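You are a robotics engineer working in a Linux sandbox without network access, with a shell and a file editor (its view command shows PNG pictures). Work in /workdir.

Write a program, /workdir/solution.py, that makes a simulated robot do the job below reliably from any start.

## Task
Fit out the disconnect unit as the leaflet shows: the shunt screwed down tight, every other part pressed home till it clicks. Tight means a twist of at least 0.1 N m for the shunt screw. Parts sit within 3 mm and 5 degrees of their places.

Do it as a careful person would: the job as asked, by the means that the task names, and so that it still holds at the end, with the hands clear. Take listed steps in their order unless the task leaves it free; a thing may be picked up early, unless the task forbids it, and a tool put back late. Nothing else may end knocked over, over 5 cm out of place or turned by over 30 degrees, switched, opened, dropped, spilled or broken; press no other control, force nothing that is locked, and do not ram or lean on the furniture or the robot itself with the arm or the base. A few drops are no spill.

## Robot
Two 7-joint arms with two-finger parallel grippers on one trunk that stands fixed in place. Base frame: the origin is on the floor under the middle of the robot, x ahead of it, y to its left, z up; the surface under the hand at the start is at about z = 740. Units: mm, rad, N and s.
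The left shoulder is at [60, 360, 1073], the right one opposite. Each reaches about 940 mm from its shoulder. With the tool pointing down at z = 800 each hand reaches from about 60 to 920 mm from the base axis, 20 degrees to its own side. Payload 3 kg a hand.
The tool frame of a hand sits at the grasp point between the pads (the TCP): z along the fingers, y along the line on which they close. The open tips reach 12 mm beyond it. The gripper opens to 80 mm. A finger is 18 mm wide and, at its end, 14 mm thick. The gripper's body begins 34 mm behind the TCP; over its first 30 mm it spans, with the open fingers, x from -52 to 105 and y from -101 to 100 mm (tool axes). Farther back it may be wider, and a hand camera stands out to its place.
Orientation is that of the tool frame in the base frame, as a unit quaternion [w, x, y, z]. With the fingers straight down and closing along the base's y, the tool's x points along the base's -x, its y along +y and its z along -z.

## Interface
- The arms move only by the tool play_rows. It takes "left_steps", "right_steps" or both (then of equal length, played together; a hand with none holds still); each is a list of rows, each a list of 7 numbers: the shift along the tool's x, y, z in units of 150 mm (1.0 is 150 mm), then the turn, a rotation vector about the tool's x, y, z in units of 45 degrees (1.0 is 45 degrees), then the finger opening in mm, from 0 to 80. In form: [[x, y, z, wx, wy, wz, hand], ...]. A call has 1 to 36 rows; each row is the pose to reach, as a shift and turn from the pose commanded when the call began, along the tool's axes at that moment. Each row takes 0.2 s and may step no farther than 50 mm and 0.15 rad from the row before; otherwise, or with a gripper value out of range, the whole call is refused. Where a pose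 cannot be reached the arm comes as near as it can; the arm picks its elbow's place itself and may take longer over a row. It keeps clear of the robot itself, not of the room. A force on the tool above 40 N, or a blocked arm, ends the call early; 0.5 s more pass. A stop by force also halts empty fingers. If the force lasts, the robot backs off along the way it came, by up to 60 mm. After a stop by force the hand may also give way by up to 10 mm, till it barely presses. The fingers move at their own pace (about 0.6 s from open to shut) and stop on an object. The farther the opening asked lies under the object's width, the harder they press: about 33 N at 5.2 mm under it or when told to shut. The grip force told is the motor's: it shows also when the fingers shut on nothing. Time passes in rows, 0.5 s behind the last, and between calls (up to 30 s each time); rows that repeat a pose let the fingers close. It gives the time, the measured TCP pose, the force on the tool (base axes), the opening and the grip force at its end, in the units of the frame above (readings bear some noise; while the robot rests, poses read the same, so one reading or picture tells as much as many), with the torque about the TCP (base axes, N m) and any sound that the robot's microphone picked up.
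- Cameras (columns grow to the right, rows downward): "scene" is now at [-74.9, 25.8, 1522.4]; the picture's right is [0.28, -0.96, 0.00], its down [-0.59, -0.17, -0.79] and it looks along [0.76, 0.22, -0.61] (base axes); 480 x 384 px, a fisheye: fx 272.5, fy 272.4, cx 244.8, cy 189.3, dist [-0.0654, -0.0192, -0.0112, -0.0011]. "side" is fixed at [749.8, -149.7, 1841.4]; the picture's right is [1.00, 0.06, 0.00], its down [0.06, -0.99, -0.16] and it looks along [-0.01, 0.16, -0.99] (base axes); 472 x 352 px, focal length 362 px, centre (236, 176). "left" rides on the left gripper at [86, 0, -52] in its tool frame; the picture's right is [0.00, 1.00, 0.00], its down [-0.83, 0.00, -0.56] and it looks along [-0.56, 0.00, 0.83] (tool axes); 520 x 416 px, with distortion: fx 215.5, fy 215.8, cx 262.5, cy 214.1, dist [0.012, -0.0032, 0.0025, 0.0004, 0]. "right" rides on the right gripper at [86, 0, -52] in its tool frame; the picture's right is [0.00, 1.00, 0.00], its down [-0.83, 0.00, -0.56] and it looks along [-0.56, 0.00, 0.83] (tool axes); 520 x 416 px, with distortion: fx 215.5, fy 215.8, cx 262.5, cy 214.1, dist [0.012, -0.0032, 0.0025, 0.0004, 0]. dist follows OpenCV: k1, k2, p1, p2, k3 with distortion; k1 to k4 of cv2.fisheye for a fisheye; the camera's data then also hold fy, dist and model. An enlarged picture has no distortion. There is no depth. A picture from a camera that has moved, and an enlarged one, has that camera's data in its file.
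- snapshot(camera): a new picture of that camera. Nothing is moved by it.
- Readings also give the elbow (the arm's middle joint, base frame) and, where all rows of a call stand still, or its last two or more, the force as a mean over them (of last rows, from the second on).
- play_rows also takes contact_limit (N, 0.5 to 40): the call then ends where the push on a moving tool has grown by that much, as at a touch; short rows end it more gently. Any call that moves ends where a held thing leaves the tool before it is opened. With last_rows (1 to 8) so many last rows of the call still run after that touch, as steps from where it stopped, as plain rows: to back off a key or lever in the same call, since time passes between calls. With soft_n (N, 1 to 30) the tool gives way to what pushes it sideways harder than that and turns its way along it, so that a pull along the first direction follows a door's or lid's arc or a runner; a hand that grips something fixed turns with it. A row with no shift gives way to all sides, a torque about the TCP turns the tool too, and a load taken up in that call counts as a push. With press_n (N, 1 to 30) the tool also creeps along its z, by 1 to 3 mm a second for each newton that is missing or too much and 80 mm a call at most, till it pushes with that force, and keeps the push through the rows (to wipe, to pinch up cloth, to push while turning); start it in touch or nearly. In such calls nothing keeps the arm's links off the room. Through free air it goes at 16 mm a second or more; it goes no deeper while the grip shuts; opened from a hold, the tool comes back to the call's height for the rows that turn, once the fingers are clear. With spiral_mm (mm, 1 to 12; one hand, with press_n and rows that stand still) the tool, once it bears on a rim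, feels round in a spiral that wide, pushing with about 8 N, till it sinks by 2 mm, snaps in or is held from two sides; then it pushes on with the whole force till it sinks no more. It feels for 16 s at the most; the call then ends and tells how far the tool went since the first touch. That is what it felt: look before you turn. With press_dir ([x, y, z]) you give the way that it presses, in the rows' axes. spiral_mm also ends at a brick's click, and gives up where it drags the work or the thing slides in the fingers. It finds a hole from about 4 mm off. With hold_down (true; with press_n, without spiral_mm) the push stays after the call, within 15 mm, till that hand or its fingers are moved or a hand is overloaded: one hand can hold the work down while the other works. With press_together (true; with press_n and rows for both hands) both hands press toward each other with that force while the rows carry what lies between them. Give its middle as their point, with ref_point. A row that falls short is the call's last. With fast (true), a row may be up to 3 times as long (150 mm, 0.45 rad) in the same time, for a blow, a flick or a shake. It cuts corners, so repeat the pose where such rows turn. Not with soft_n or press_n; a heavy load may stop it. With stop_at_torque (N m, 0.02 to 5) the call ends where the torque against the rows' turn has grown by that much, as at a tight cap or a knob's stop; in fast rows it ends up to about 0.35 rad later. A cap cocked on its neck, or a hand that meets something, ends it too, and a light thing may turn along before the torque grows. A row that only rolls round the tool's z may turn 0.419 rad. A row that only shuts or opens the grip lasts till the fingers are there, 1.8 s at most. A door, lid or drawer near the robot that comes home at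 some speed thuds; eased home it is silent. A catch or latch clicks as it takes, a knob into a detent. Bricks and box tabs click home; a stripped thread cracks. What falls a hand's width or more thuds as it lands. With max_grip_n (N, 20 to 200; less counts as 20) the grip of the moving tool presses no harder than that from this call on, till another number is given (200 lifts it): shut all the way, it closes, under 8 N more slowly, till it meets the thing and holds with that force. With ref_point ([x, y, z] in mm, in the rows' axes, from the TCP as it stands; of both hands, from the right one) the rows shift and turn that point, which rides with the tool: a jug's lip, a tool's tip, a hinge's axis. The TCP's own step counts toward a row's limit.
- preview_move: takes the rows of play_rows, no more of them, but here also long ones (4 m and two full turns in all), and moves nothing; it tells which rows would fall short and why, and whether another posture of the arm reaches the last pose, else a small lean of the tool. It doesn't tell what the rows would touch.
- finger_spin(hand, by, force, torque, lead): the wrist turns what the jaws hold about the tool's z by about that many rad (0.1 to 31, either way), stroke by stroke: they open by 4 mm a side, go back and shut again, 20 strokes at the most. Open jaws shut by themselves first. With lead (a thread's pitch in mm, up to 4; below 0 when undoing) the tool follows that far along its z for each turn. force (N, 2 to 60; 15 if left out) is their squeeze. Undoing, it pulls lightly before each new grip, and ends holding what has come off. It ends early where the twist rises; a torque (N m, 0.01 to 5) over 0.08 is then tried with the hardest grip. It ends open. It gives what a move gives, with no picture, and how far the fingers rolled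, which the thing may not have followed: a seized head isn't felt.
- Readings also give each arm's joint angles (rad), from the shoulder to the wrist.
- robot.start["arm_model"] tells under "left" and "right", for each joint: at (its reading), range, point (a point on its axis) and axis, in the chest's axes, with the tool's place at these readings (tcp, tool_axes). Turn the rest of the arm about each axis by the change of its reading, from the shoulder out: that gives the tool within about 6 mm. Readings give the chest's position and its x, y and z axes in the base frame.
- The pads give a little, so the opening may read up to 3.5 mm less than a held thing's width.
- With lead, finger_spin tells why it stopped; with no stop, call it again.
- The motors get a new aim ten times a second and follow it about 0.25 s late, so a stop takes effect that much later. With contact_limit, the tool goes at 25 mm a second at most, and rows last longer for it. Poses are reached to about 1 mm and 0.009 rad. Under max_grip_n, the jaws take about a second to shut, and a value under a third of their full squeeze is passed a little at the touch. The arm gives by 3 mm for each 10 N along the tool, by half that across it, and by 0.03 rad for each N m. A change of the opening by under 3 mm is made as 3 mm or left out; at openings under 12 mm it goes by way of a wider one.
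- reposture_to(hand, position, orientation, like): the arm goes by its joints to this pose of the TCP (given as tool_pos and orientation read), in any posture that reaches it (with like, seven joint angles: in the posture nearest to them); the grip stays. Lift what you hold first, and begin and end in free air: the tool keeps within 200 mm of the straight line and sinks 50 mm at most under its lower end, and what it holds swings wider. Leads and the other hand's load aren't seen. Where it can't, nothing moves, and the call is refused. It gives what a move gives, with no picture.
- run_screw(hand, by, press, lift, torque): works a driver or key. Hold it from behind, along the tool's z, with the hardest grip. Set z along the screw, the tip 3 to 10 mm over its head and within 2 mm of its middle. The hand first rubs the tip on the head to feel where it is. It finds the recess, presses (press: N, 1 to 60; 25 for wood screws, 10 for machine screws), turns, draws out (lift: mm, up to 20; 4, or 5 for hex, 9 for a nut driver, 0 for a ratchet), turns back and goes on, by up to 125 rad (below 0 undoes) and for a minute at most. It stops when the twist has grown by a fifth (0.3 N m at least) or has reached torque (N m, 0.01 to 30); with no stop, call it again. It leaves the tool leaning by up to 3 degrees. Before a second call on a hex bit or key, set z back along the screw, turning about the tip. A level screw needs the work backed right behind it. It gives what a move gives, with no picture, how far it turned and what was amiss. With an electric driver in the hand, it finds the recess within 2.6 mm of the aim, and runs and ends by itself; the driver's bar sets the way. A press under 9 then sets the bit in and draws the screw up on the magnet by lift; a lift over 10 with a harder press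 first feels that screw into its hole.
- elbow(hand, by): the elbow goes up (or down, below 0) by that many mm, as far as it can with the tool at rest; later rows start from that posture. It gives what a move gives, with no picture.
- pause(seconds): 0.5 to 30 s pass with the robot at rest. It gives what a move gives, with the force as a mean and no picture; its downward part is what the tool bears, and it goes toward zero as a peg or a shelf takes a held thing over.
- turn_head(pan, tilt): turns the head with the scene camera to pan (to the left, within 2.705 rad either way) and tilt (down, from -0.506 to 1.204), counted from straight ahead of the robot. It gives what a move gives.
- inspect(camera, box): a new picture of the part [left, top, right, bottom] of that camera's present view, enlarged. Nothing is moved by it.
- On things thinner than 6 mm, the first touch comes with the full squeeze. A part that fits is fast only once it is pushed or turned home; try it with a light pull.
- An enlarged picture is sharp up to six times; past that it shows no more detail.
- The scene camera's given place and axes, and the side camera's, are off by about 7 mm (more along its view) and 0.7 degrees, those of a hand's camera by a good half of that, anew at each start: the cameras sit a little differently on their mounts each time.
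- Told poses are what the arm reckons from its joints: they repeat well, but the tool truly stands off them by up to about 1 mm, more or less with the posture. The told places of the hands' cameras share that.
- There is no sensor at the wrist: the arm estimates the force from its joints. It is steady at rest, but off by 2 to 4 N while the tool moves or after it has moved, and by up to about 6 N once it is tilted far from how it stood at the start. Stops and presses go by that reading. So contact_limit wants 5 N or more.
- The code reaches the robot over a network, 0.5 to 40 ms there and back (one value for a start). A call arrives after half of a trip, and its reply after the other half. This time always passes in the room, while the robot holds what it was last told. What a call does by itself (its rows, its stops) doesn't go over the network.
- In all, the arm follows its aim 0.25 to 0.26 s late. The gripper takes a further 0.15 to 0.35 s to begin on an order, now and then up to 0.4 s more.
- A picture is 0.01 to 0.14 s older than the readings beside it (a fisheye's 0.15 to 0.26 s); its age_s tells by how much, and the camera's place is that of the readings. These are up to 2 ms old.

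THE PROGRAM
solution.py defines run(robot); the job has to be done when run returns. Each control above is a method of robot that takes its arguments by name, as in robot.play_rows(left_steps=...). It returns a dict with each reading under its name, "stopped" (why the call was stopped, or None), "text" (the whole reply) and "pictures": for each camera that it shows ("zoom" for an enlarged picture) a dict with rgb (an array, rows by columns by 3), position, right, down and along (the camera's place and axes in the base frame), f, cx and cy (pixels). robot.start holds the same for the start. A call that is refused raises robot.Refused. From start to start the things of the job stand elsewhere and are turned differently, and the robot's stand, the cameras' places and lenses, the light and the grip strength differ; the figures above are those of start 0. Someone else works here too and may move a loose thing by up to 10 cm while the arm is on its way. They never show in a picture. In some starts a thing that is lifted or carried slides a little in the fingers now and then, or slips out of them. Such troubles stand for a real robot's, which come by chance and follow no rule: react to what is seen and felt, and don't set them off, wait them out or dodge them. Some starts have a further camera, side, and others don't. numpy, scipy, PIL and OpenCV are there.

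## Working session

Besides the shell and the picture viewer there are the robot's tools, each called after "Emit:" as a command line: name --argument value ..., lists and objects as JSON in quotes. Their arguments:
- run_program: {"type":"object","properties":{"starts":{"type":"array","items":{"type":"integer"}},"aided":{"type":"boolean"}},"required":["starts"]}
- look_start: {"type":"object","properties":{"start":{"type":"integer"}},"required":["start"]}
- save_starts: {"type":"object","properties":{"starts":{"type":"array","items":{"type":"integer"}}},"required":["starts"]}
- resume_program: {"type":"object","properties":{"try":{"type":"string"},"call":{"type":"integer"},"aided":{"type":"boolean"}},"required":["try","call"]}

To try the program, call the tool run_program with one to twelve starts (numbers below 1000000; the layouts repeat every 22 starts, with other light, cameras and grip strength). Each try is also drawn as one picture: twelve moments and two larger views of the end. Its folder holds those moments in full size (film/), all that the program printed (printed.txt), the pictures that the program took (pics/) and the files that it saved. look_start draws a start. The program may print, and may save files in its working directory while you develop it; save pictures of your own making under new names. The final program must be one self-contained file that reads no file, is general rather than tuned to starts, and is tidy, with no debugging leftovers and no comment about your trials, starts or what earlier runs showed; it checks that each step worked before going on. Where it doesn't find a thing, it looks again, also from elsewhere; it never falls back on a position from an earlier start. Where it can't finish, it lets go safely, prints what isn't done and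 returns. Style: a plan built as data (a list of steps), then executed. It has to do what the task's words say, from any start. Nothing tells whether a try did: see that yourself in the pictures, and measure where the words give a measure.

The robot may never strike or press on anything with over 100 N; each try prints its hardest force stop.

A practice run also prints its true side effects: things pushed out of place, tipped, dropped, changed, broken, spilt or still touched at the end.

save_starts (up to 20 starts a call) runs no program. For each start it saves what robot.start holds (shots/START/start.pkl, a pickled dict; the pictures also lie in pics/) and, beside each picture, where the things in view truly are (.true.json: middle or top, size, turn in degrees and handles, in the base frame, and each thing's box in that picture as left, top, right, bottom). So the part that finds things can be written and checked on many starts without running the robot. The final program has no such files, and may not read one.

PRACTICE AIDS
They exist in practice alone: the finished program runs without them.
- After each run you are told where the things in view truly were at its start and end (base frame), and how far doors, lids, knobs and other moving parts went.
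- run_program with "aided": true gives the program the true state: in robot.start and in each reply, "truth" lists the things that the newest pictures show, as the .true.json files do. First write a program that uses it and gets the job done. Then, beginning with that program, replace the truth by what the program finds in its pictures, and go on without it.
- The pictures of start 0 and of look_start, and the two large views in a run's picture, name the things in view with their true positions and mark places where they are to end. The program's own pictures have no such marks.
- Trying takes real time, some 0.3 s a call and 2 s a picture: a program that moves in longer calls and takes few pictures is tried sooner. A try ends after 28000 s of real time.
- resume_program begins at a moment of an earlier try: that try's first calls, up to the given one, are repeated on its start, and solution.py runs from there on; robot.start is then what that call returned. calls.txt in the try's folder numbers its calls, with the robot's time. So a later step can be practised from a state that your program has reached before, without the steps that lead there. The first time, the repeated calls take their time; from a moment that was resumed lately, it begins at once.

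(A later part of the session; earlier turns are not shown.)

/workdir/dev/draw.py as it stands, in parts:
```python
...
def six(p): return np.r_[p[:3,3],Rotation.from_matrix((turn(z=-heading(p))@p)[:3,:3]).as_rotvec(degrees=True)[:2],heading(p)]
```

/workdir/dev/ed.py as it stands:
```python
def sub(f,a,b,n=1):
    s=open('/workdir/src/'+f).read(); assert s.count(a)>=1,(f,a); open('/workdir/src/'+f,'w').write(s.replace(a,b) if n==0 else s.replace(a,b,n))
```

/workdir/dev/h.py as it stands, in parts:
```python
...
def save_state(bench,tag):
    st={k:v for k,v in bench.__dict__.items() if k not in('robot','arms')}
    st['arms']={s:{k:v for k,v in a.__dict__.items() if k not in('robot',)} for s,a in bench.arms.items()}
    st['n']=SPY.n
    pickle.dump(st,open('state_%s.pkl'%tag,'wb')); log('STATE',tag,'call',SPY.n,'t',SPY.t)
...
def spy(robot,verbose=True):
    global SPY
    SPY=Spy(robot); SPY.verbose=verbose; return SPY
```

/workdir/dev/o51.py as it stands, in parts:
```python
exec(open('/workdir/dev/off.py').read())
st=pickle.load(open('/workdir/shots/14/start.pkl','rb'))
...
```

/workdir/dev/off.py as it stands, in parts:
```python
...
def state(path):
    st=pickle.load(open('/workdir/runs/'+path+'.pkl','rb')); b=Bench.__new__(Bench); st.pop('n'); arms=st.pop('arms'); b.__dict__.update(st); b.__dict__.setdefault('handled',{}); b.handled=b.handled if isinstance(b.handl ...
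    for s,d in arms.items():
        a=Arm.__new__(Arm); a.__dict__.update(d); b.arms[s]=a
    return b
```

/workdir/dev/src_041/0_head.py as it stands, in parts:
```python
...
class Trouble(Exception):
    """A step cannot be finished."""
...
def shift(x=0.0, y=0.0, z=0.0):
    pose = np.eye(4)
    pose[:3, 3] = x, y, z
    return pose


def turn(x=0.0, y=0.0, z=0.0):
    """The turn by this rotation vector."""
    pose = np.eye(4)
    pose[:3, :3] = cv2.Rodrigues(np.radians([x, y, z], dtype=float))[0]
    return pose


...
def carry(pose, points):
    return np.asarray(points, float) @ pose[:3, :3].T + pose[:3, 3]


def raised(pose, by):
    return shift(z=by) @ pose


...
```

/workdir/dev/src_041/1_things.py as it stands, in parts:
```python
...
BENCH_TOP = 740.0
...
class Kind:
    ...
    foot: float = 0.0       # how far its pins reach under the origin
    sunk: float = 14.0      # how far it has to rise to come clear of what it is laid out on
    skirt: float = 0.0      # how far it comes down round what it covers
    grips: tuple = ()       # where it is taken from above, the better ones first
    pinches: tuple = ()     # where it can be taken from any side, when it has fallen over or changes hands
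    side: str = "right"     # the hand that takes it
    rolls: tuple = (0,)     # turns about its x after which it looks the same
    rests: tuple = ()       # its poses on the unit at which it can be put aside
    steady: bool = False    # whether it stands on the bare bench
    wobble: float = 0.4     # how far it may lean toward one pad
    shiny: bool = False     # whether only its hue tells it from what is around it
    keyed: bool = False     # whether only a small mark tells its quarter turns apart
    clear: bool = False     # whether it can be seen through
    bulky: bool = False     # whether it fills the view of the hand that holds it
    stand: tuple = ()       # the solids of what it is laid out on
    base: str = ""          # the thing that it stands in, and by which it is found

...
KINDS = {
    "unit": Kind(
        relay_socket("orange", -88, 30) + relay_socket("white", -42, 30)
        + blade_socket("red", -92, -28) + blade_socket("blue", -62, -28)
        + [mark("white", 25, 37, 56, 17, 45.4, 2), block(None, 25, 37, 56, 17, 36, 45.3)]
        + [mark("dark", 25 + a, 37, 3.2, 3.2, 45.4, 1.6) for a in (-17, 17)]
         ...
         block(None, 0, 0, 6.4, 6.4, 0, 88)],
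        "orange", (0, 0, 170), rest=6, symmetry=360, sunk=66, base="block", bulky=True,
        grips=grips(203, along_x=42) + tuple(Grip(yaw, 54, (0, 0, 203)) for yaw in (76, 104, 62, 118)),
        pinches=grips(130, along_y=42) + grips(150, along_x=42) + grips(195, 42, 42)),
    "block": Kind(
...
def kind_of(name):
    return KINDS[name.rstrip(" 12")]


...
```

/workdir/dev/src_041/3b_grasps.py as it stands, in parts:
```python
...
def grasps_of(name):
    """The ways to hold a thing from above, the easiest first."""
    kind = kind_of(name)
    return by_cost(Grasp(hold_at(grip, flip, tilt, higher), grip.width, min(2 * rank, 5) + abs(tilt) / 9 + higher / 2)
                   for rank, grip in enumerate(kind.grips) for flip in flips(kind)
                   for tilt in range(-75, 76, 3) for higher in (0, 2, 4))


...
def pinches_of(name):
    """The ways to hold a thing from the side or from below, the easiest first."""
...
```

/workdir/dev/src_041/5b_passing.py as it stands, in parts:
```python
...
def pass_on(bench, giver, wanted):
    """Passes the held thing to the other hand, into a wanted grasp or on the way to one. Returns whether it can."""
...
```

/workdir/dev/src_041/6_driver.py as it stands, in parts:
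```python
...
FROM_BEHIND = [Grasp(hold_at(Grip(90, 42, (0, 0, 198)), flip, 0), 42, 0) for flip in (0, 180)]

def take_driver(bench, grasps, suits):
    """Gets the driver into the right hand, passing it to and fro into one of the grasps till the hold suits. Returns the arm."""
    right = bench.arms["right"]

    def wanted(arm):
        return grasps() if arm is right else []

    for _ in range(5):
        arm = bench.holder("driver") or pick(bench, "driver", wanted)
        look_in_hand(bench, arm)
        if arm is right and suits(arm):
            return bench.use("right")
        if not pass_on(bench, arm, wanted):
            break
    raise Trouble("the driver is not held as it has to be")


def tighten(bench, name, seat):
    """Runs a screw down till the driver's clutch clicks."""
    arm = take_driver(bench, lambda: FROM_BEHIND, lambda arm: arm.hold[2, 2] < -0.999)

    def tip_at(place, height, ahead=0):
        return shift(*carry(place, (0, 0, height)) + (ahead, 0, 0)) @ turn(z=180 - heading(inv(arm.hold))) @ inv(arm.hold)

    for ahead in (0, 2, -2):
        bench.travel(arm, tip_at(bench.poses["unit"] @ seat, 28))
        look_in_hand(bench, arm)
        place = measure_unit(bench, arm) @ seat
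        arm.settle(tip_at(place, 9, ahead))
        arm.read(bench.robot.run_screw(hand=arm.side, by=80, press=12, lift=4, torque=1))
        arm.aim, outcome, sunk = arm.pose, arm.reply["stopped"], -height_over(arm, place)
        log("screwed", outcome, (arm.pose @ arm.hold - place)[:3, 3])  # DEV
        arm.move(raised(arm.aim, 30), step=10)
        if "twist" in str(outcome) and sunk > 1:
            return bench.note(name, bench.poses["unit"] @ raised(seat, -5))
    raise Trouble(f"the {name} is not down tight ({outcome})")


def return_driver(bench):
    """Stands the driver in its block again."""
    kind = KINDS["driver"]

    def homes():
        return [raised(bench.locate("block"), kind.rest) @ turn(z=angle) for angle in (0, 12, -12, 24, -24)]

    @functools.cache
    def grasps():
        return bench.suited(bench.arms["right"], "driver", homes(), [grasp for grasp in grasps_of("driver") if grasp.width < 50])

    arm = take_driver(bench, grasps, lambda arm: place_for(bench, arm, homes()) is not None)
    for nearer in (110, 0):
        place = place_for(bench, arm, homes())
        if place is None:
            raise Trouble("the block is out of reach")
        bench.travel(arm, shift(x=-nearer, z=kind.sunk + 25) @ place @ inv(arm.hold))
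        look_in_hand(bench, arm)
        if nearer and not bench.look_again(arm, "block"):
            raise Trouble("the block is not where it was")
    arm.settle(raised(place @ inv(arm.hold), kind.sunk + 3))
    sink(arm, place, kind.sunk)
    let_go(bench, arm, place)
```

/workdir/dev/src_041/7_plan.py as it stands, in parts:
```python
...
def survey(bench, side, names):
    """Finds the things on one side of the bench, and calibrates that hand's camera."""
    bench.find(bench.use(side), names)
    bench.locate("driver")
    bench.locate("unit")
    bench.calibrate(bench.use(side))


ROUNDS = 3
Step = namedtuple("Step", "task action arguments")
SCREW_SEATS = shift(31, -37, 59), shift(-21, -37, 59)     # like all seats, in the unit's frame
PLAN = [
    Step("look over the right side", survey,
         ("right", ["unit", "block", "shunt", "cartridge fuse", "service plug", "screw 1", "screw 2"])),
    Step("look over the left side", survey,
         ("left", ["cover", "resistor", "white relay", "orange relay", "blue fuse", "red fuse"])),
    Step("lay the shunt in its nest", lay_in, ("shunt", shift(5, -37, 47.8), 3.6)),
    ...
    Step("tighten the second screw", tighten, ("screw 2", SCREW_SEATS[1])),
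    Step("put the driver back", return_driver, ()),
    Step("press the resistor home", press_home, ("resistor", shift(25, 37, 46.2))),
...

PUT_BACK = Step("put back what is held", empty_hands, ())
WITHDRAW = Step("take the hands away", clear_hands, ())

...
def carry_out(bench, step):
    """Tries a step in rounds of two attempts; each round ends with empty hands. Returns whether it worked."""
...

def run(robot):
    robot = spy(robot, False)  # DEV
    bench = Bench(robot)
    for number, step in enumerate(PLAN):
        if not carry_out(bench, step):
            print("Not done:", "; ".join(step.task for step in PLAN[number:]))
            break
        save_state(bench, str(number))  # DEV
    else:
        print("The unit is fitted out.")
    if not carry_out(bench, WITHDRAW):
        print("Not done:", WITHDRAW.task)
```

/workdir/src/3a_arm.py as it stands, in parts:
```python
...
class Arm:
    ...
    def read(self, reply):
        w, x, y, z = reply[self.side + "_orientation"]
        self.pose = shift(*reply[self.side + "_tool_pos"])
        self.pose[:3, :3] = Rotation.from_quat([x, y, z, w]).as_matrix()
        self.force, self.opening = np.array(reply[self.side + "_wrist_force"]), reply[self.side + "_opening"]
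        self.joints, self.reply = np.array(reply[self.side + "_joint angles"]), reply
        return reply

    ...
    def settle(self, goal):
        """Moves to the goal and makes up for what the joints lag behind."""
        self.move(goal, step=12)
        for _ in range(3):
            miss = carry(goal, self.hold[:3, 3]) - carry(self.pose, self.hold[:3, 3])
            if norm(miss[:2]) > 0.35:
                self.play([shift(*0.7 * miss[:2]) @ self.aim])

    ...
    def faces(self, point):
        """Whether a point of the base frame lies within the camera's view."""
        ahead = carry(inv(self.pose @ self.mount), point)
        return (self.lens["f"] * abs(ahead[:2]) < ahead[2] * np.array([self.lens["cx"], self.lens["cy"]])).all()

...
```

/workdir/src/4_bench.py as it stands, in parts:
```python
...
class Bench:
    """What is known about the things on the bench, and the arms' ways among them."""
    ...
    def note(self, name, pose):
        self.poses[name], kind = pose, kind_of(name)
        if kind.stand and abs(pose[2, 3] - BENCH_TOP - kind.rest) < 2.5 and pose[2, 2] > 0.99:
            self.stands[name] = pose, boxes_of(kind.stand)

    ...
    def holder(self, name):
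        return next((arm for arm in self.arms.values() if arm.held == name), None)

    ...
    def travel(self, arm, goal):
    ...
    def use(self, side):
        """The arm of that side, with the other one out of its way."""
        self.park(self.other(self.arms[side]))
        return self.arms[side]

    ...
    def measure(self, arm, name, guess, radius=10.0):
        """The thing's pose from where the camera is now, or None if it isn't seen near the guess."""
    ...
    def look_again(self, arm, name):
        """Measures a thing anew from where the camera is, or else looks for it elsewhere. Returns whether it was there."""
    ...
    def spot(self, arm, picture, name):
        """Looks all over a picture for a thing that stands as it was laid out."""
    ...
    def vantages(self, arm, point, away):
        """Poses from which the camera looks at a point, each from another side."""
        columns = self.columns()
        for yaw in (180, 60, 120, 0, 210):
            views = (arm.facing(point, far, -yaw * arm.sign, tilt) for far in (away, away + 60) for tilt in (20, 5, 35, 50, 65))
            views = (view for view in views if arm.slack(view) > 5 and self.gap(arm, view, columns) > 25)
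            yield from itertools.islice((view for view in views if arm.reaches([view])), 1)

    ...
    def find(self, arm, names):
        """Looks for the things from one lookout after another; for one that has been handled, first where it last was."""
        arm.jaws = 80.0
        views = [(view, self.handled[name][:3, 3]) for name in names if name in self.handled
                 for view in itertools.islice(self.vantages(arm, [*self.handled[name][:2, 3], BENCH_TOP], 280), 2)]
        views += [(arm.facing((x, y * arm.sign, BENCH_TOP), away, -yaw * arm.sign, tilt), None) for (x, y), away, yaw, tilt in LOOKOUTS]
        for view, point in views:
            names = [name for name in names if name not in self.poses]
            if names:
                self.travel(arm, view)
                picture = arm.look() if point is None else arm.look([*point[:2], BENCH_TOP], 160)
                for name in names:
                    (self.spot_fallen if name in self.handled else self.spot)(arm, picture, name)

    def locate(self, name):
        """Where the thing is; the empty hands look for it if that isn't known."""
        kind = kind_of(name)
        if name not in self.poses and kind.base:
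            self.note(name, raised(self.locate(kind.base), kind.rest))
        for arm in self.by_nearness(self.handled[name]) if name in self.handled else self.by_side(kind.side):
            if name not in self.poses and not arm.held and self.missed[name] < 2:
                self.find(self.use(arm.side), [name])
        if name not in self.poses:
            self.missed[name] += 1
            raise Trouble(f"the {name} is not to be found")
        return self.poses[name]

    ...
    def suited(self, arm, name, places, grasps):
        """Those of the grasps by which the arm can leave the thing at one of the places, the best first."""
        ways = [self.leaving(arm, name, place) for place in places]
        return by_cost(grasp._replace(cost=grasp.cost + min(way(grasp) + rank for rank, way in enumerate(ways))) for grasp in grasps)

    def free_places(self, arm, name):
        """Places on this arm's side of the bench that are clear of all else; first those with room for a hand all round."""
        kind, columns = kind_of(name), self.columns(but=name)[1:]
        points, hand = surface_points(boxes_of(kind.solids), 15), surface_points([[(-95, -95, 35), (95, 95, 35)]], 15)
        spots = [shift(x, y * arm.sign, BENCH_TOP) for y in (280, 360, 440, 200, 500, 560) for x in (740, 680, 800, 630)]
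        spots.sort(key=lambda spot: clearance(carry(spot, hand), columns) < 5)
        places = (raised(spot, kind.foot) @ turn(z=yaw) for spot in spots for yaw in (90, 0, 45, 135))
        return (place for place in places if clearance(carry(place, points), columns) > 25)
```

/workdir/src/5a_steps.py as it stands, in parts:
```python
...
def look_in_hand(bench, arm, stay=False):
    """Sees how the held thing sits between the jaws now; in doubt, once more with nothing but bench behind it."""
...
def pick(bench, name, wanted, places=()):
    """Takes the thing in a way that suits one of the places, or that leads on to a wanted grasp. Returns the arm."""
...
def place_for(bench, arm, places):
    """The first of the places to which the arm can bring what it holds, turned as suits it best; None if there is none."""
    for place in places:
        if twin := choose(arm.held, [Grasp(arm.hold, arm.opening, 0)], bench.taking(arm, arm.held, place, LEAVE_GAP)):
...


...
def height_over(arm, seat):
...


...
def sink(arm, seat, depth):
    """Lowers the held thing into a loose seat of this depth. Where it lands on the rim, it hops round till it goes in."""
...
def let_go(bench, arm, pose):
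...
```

```bash
cd /workdir && cat > /tmp/e2.py <<'E'
import sys; sys.path.insert(0,'/workdir/dev')
from ed import sub
s=open('/workdir/src/6_driver.py').read()
a=s.index('def take_driver'); b=s.index('def tighten'); c=s.index('def return_driver')
take='''def take_driver(bench, side, grasps, suits=lambda arm: True):
    """Passes the driver to and fro till this hand holds it as suits; the right one takes it by one of the grasps."""
    @functools.cache
    def wanted(arm):
        return grasps() if arm.side == "right" else []

    for _ in range(5):
        arm = bench.holder("driver") or pick(bench, "driver", wanted)
        look_in_hand(bench, arm)
        if arm.side == side and suits(arm):
            return bench.use(side)
        if not pass_on(bench, arm, wanted):
            break
    raise Trouble("the driver is not held as it has to be")


'''
ret='''def return_driver(bench):
    """Stands the driver in its block again. While the left hand holds it, the right one sees where the block is now."""
    kind, arm = KINDS["driver"], bench.arms["right"]

    def homes():
        return [raised(bench.locate("block"), kind.rest) @ turn(z=angle) for angle in (0, 12, -12, 24, -24)]

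    def grasps():
        return bench.suited(arm, "driver", homes(), [grasp for grasp in grasps_of("driver") if grasp.width < 50])

    take_driver(bench, "left", grasps)
    for view in itertools.islice(bench.vantages(arm, carry(homes()[0], (0, 0, kind.sunk)), 200), 1):
        bench.travel(arm, view)
        bench.look_again(arm, "block")
    take_driver(bench, "right", grasps, lambda arm: place_for(bench, arm, homes()) is not None)
    for nearer in (110, 0):
        place = place_for(bench, arm, homes())
        if place is None:
            raise Trouble("the block is out of reach")
        bench.travel(arm, shift(x=-nearer, z=kind.sunk + 25) @ place @ inv(arm.hold))
        look_in_hand(bench, arm)
        if nearer and arm.faces(place[:3, 3]):
            if (seen := bench.measure(arm, "block", bench.poses["block"])) is None:
                raise Trouble("the block is not where it was")
            bench.note("block", seen)
    arm.settle(raised(place @ inv(arm.hold), kind.sunk + 3))
    sink(arm, place, kind.sunk)
    if height_over(arm, place) < -3.3:
        raise Trouble("the driver does not stand in its block")
    let_go(bench, arm, place)
'''
open('/workdir/src/6_driver.py','w').write(s[:a]+take+s[b:c]+ret)
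sub('6_driver.py','take_driver(bench, lambda: FROM_BEHIND,','take_driver(bench, "right", lambda: FROM_BEHIND,')
sub('4_bench.py','''        arm.jaws = 80.0
        views = [(view''','''        self.use(arm.side).jaws = 80.0
        views = [(view''')
sub('4_bench.py','self.find(self.use(arm.side), [name])','self.find(arm, [name])')
sub('7_plan.py','bench.find(bench.use(side), names)','bench.find(bench.arms[side], names)')
# attitudes for setting down
sub('1_things.py','''    steady: bool = False ''','''    lays: tuple = (turn(),)     # how it may be turned when it is set down on the bench
    steady: bool = False ''')
sub('1_things.py','''sunk=66, base="block", bulky=True,
''','''sunk=66, base="block", bulky=True,
        lays=tuple(turn(z=spin) @ turn(x=tip) @ turn(z=roll) for tip in (90, 70) for roll in (90, 270, 0, 180) for spin in (0, 180)),
''')
sub('4_bench.py','''        spots = [shift(x, y * arm.sign, BENCH_TOP)''','''        lays = [shift(*-carry(lay, kind.spot)[:2], -carry(lay, points)[:, 2].min()) @ lay for lay in kind.lays]
        spots = [shift(x, y * arm.sign, BENCH_TOP)''')
sub('4_bench.py','places = (raised(spot, kind.foot) @ turn(z=yaw) for spot in spots for yaw in (90, 0, 45, 135))',
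 'places = (spot @ turn(z=yaw) @ lay for lay in lays for spot in spots for yaw in (90, 0, 45, 135))')
# plan
sub('7_plan.py','''Step = namedtuple("Step", "task action arguments")''','''Step = namedtuple("Step", "task action arguments vital", defaults=[(), True])     # the later steps wait for a vital one''')
sub('7_plan.py','return_driver, ()),','return_driver, vital=False),')
sub('7_plan.py','empty_hands, ())','empty_hands)')
sub('7_plan.py','clear_hands, ())','clear_hands)')
s=open('/workdir/src/7_plan.py').read()
s=s[:s.index('def run(robot)')]+'''def run(robot):
    robot = spy(robot, False)  # DEV
    bench, undone = Bench(robot), []
    for step in PLAN:
        if any(earlier.vital for earlier in undone):
            undone.append(step)
        elif not carry_out(bench, step):
            undone.append(step)
            carry_out(bench, WITHDRAW)
        save_state(bench, str(PLAN.index(step)))  # DEV
    print("Not done: " + "; ".join(step.task for step in undone) if undone else "The unit is fitted out.")
'''
open('/workdir/src/7_plan.py','w').write(s)
E
python3 /tmp/e2.py; sed -n 1,200p src/7_plan.py | sed -n '10,112p'
```

```text
ROUNDS = 3
Step = namedtuple("Step", "task action arguments vital", defaults=[(), True])     # the later steps wait for a vital one
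SCREW_SEATS = shift(31, -37, 59), shift(-21, -37, 59)     # like all seats, in the unit's frame
PLAN = [
    Step("look over the right side", survey,
         ("right", ["unit", "block", "shunt", "cartridge fuse", "service plug", "screw 1", "screw 2"])),
    Step("look over the left side", survey,
         ("left", ["cover", "resistor", "white relay", "orange relay", "blue fuse", "red fuse"])),
    Step("lay the shunt in its nest", lay_in, ("shunt", shift(5, -37, 47.8), 3.6)),
    Step("stand the first screw in the shunt", lay_in, ("screw 1", SCREW_SEATS[0], 7)),
    Step("stand the second screw in the shunt", lay_in, ("screw 2", SCREW_SEATS[1], 7)),
    Step("tighten the first screw", tighten, ("screw 1", SCREW_SEATS[0])),
    Step("tighten the second screw", tighten, ("screw 2", SCREW_SEATS[1])),
    Step("put the driver back", return_driver, vital=False),
    Step("press the resistor home", press_home, ("resistor", shift(25, 37, 46.2))),
    Step("press the cartridge fuse home", press_home, ("cartridge fuse", shift(10, 0, 52.7))),
    Step("press the white relay home", press_home, ("white relay", shift(-42, 30, 49))),
    Step("press the orange relay home", press_home, ("orange relay", shift(-88, 30, 49))),
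    Step("press the blue fuse home", press_home, ("blue fuse", shift(-62, -28, 48))),
    Step("press the red fuse home", press_home, ("red fuse", shift(-92, -28, 48))),
    Step("press the cover home", press_home, ("cover", shift(0, 0, 30))),
    Step("press the service plug home", press_home, ("service plug", shift(84, 0, 82))),
]


def back_off(bench):
    """After trouble: notes what has left the jaws, and takes the hands back from each other and from what they touch."""
    for arm in bench.arms.values():
        arm.aim = arm.pose
        arm.play([arm.aim] * 3)
        if arm.held and arm.opening < SHUT:
            bench.handled[arm.held], arm.held = arm.pose @ arm.hold, None
        if not arm.held and distance(arm.pose, bench.other(arm).pose) < STAND_OFF:
            arm.play(arm.between(arm.aim, arm.aim @ shift(z=-STAND_OFF), 12))
        elif bench.gap(arm, arm.pose, bench.columns()) < 20:
            arm.play(arm.between(arm.aim, raised(arm.aim, 35), 6))
    for arm in filter(Arm.wound, bench.arms.values()):
        bench.park(arm)


def empty_hands(bench):
    """Puts what is still held back where it belongs."""
    if bench.holder("driver"):
        return_driver(bench)
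    for arm in bench.arms.values():
        if arm.held and not put_aside(bench, bench.use(arm.side)):
            set_down(bench, arm)


def clear_hands(bench):
    """Sets down by feel whatever could not be put back, and takes both hands away from the work."""
    for arm in bench.arms.values():
        if arm.held:
            set_down(bench, bench.use(arm.side))
    for arm in bench.arms.values():
        bench.park(arm)


PUT_BACK = Step("put back what is held", empty_hands)
WITHDRAW = Step("take the hands away", clear_hands)


def attempt(bench, step):
    """Tries a step once. Returns whether it worked."""
    try:
        log("==", step.task)  # DEV
        step.action(bench, *step.arguments)
        return True
    except (Trouble, bench.robot.Refused) as trouble:
        print(f"{step.task}: {trouble}")
        on_trouble(bench)  # DEV
        with contextlib.suppress(Trouble, bench.robot.Refused):
            back_off(bench)
        return False


def carry_out(bench, step):
    """Tries a step in rounds of two attempts; each round ends with empty hands. Returns whether it worked."""
    for _ in range(ROUNDS):
        if attempt(bench, step) or attempt(bench, step):
            return True
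        attempt(bench, PUT_BACK)
    return False


def run(robot):
    robot = spy(robot, False)  # DEV
    bench, undone = Bench(robot), []
    for step in PLAN:
        if any(earlier.vital for earlier in undone):
            undone.append(step)
        elif not carry_out(bench, step):
            undone.append(step)
            carry_out(bench, WITHDRAW)
        save_state(bench, str(PLAN.index(step)))  # DEV
    print("Not done: " + "; ".join(step.task for step in undone) if undone else "The unit is fitted out.")
```

```bash
cd /workdir && cat > /tmp/e3.py <<'E'
import sys; sys.path.insert(0,'/workdir/dev')
from ed import sub
sub('7_plan.py','''    Step("press the resistor home"''','''    Step("free the hands", clear_hands),
    Step("press the resistor home"''')
s=open('/workdir/src/7_plan.py').read()
a=s.index('ROUNDS = 3'); b=s.index('def back_off'); c=s.index('PUT_BACK = Step'); d=s.index('def attempt'); e=s.index('def run(robot)')
s=s[:a]+s[b:c]+s[a:b].rstrip('\n')+'\n'+s[c:d]+s[d:e]+'''def run(robot):
    robot = spy(robot, False)  # DEV
    bench, undone = Bench(robot), []
    for step in PLAN:
        if any(earlier.vital for earlier in undone) or not carry_out(bench, step):
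            undone.append(step)
        save_state(bench, str(PLAN.index(step)))  # DEV
    if not carry_out(bench, WITHDRAW):
        undone.append(WITHDRAW)
    print("Not done: " + "; ".join(step.task for step in undone) if undone else "The unit is fitted out.")
'''
open('/workdir/src/7_plan.py','w').write(s)
E
python3 /tmp/e3.py; python3 dev/o50.py | tail -6; cat > dev/o52.py <<'E'
exec(open('/workdir/dev/off.py').read())
b=state('043_start234/state_t2'); 
for side,g in (('right',None),('right',FROM_BEHIND[0]),('left',pinches_of('driver')[0]),('left',[p for p in pinches_of('driver') if abs(inv(p.hold)[2,3]-130)<3][0])):
    arm=b.arms[side]; arm.held='driver'; arm.opening=42
    if g: arm.hold=g.hold
    t=time.time(); p=place_for(b,arm,b.free_places(arm,'driver')); print(side,six(inv(arm.hold)),None if p is None else (six(p),p[:3,2],six(p@inv(arm.hold))),round(time.time()-t,1))
for n in ('shunt','white relay','cover','service plug','cartridge fuse'): print(n,six(next(b.free_places(arm,n))),kind_of(n).foot)
E
python3 dev/o52.py
```

```text
375 [628.87  77.99 807.52  -0.   179.91 170.41] [-0.58  0.07 -0.95 -3.36 -2.39  0.67] 0.98 [ 627.15   77.41  793.16   -3.62   -3.46 -100.39]
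   free [-0.57 -0.03 -0.97 -3.5  -2.15  0.43] 0.98
377 [628.97  77.98 807.42  -0.   179.9  170.42] [-0.01 -0.04 -0.   -0.01  0.06 -0.03] 0.98 [ 627.25   77.43  793.07   -3.56   -3.48 -100.36]
   free [-0.01 -0.12 -0.01 -0.11  0.2  -0.22] 0.98
380 [628.97  77.98 807.42  -0.   179.91 170.41] [ 0.    0.01 -0.01 -0.    0.02 -0.04] 0.98 [ 627.26   77.42  793.07   -3.53   -3.48 -100.32]
   free [ 0.   -0.07 -0.02 -0.17  0.14 -0.32] 0.98
right [  0.09  -1.55 207.01   0.11 126.53  90.06] (array([ 800.  , -270.  ,  777.  ,  -82.21,  -43.4 ,  124.34]), array([ 0., -1.,  0.]), array([ 799.91, -477.01,  778.55,    0.03, -143.47,  -90.2 ])) 1.3
right [ -0.  -0. 200.   0. 180.  90.] (array([ 517.04, -672.96,  743.01,  -70.  ,   -0.  ,  -45.  ]), array([0.66, 0.66, 0.34]), array([ 649.93, -540.07,  811.41,   -0.  , -110.  ,   45.  ])) 3.2
left [ -2.   0. 130.   0.  90.  -0.] (array([570., 500., 761.,  -0.,  90.,  -0.]), array([ 1., -0.,  0.]), array([700., 500., 763.,   0., 180.,  -0.])) 0.3
left [ -2.   0. 130.   0.  90.  -0.] (array([570., 500., 761.,  -0.,  90.,  -0.]), array([ 1., -0.,  0.]), array([700., 500., 763.,   0., 180.,  -0.])) 0.3
shunt [740. 482. 740.   0.   0.  90.] 0.0
white relay [740. 500. 751.   0.   0.  90.] 11
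cover [752. 350. 740.   0.   0.  90.] 0.0
service plug [740.  500.  761.3   0.    0.   90. ] 23
cartridge fuse [740. 491. 747.   0.   0.  90.] 7
```

```bash
cd /workdir && python3 - <<'E'
import sys; sys.path.insert(0,'/workdir/dev')
from ed import sub
sub('4_bench.py','-carry(lay, kind.spot)[:2], -carry','-carry(lay, (0, 0, kind.spot[2]))[:2], -carry')
E
./build.sh draw h snap
```

```text
1929 solution.py
```

Emit:
run_program --starts '[234,231,233]'

```text
start 234: the program ran to its end; ended at 1233 s after 551 calls; force stops 1, the hardest at 40 N; side effects: none; picture: runs/044_start234/film.png
truly, at the start (base frame, mm): copper shunt middle [858.0, -259.0, 750.0], turned -65.0 degrees; shunt screw middle [628.0, -330.0, 762.0], turned -69.0 degrees; shunt screw middle [639.0, -358.0, 762.0], turned -69.0 degrees; cartridge fuse middle [606.0, -273.0, 771.0], turned -69.0 degrees; precharge resistor middle [635.0, 178.0, 761.0], turned -85.0 degrees; precharge relay middle [618.0, 364.0, 765.0], turned -85.0 degrees; heater relay middle [622.0, 314.0, 765.0], turned -85.0 degrees; large blade fuse middle [627.0, 266.0, 763.0], turned -85.0 degrees; large blade fuse middle [630.0, 232.0, 763.0], turned -85.0 degrees; clear cover middle [870.0, 265.0, 776.0], turned -102.0 degrees; service plug middle [656.0, -401.0, 771.0], turned -69.0 degrees; fuse holder middle [628.0, -330.0, 755.0], turned -69.0 degrees; relay holder middle [627.0, 266.0, 749.0], turned -85.0 degrees; electric cross screwdriver middle [971.0, -374.0, 899.0], turned -54.0 degrees; way bar (green end pushed in: it drives in; red: o middle [967.0, -376.0, 848.0], slid to 5.0 (shut -5.0, open 5.0)
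truly, at the end (base frame, mm): copper shunt middle [733.0, -56.0, 797.0], turned -90.0 degrees; shunt screw middle [733.0, -81.0, 791.0], turned -171.0 degrees; cartridge fuse middle [770.0, -60.0, 793.0], turned -90.0 degrees; precharge resistor middle [807.0, -75.0, 790.0], turned -90.0 degrees; precharge relay middle [799.0, 38.0, 797.0], turned -90.0 degrees; heater relay middle [800.0, -9.0, 797.0], turned -89.0 degrees; large blade fuse middle [742.0, 42.0, 793.0], turned -90.0 degrees; large blade fuse middle [742.0, 12.0, 793.0], turned -90.0 degrees; clear cover middle [770.0, -50.0, 806.0], turned -90.0 degrees; service plug middle [769.0, -134.0, 826.0], turned 90.0 degrees; electric cross screwdriver middle [971.0, -372.0, 899.0], turned -55.0 degrees; way bar (green end pushed in: it drives in; red: o middle [966.0, -376.0, 849.0], slid to 5.0 (shut -5.0, open 5.0); fuse holder middle [629.0, -330.0, 755.0], turned -69.0 degrees; electric cross screwdriver shaft middle [970.0, -375.0, 795.0], turned to -3821.7 degrees (shut 0.0, open 360.0); relay holder middle [626.0, 266.0, 749.0], turned -85.0 degrees; tool block middle [970.0, -375.0, 775.0], turned -54.0 degrees
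truly, parts that move: way bar (green end pushed in: it drives in; red: o slides from -5 (shut) to 5 (open) mm: 5 at the start, 5 to 5 on the way, 5 at the end; electric cross screwdriver shaft turns from 0 (shut) to 360 (open) degrees: -0 at the start, -3821.7 to -0 on the way, -3821.7 at the end
lay the shunt in its nest: the right arm was stopped: stopped in row 14 (right hand): the held thing left the tool; the commanded pose is now the measured one
lay the shunt in its nest: the right arm was stopped: stopped in row 12 (right hand): the held thing left the tool; the commanded pose is now the measured one
press the orange relay home: the left arm was stopped: stopped in row 12 (left hand): the held thing left the tool; the commanded pose is now the measured one
The unit is fitted out.

start 231: the program ran to its end; ended at 940 s after 679 calls; force stops 0; side effects: none; picture: runs/044_start231/film.png
truly, at the start (base frame, mm): copper shunt middle [838.0, -255.0, 750.0], turned -93.0 degrees; shunt screw middle [677.0, -348.0, 762.0], turned -101.0 degrees; shunt screw middle [671.0, -377.0, 762.0], turned -101.0 degrees; cartridge fuse middle [690.0, -287.0, 771.0], turned -101.0 degrees; precharge resistor middle [680.0, 151.0, 761.0], turned -77.0 degrees; precharge relay middle [640.0, 333.0, 765.0], turned -77.0 degrees; heater relay middle [651.0, 284.0, 765.0], turned -77.0 degrees; large blade fuse middle [661.0, 237.0, 763.0], turned -77.0 degrees; large blade fuse middle [669.0, 204.0, 763.0], turned -77.0 degrees; clear cover middle [833.0, 232.0, 776.0], turned -91.0 degrees; service plug middle [662.0, -422.0, 771.0], turned -101.0 degrees; fuse holder middle [677.0, -348.0, 755.0], turned -101.0 degrees; relay holder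 middle [661.0, 237.0, 749.0], turned -77.0 degrees; electric cross screwdriver middle [911.0, -369.0, 899.0], turned -102.0 degrees; way bar (green end pushed in: it drives in; red: o middle [907.0, -368.0, 848.0], slid to 5.0 (shut -5.0, open 5.0); electric cross screwdriver shaft middle [912.0, -369.0, 795.0], turned to -0.0 degrees (shut 0.0, open 360.0)
truly, at the end (base frame, mm): copper shunt middle [733.0, -56.0, 797.0], turned 90.0 degrees; shunt screw middle [733.0, -81.0, 791.0], turned 134.0 degrees; cartridge fuse middle [770.0, -60.0, 793.0], turned -90.0 degrees; precharge resistor middle [807.0, -75.0, 790.0], turned -90.0 degrees; precharge relay middle [800.0, 38.0, 796.0], turned -90.0 degrees; heater relay middle [800.0, -8.0, 796.0], turned -90.0 degrees; large blade fuse middle [742.0, 42.0, 793.0], turned -90.0 degrees; large blade fuse middle [742.0, 12.0, 793.0], turned -90.0 degrees; clear cover middle [770.0, -50.0, 806.0], turned -90.0 degrees; service plug middle [769.0, -135.0, 826.0], turned -90.0 degrees; electric cross screwdriver middle [914.0, -372.0, 899.0], turned -102.0 degrees; way bar (green end pushed in: it drives in; red: o middle [908.0, -370.0, 849.0], slid to 5.0 (shut -5.0, open 5.0); fuse holder middle [678.0, -347.0, 755.0], turned -101.0 degrees; electric cross screwdriver shaft middle [912.0, -370.0, 795.0], turned to -3894.2 degrees (shut 0.0, open 360.0); tool block middle [912.0, -369.0, 775.0], turned -102.0 degrees; relay holder middle [661.0, 237.0, 749.0], turned -77.0 degrees
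truly, parts that move: way bar (green end pushed in: it drives in; red: o slides from -5 (shut) to 5 (open) mm: 5 at the start, 5 to 5 on the way, 5 at the end; electric cross screwdriver shaft turns from 0 (shut) to 360 (open) degrees: -0 at the start, -3894.2 to -0 on the way, -3894.2 at the end
lay the shunt in its nest: the right arm was stopped: stopped in row 2 (right hand): the held thing left the tool; the commanded pose is now the measured one
press the cover home: the cover is not to be found
The unit is fitted out.

start 233: the program ran to its end; ended at 705 s after 426 calls; force stops 0; side effects: none; picture: runs/044_start233/film.png
truly, at the start (base frame, mm): copper shunt middle [873.0, -256.0, 750.0], turned -100.0 degrees; shunt screw middle [659.0, -272.0, 762.0], turned -87.0 degrees; shunt screw middle [660.0, -302.0, 762.0], turned -87.0 degrees; cartridge fuse middle [657.0, -210.0, 771.0], turned -87.0 degrees; precharge resistor middle [691.0, 177.0, 761.0], turned -58.0 degrees; precharge relay middle [592.0, 334.0, 765.0], turned -58.0 degrees; heater relay middle [619.0, 292.0, 765.0], turned -58.0 degrees; large blade fuse middle [644.0, 251.0, 763.0], turned -58.0 degrees; large blade fuse middle [662.0, 222.0, 763.0], turned -58.0 degrees; clear cover middle [864.0, 301.0, 776.0], turned -87.0 degrees; service plug middle [662.0, -348.0, 771.0], turned -87.0 degrees; fuse holder middle [659.0, -272.0, 755.0], turned -87.0 degrees; relay holder middle [644.0, 251.0, 749.0], turned -58.0 degrees
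truly, at the end (base frame, mm): copper shunt middle [733.0, -55.0, 797.0], turned -90.0 degrees; shunt screw middle [733.0, -29.0, 791.0], turned 156.0 degrees; shunt screw middle [733.0, -81.0, 791.0], turned -158.0 degrees; cartridge fuse middle [770.0, -60.0, 794.0], turned -90.0 degrees; precharge resistor middle [807.0, -75.0, 790.0], turned -90.0 degrees; precharge relay middle [800.0, 38.0, 796.0], turned -90.0 degrees; heater relay middle [800.0, -8.0, 796.0], turned -90.0 degrees; large blade fuse middle [742.0, 42.0, 793.0], turned -90.0 degrees; large blade fuse middle [742.0, 12.0, 793.0], turned -90.0 degrees; clear cover middle [770.0, -50.0, 806.0], turned -90.0 degrees; service plug middle [769.0, -134.0, 827.0], turned -90.0 degrees; electric cross screwdriver middle [882.0, -413.0, 899.0], turned -61.0 degrees; way bar (green end pushed in: it drives in; red: o middle [878.0, -417.0, 849.0], slid to 5.0 (shut -5.0, open 5.0); electric cross screwdriver shaft middle [882.0, -416.0, 795.0], turned to -3880.0 degrees (shut 0.0, open 360.0); tool block middle [882.0, -416.0, 775.0], turned -60.0 degrees; fuse holder middle [659.0, -272.0, 755.0], turned -87.0 degrees
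truly, parts that move: way bar (green end pushed in: it drives in; red: o slides from -5 (shut) to 5 (open) mm: 5 at the start, 5 to 5 on the way, 5 at the end; electric cross screwdriver shaft turns from 0 (shut) to 360 (open) degrees: -0 at the start, -3880 to -0 on the way, -3880 at the end
The unit is fitted out.
```

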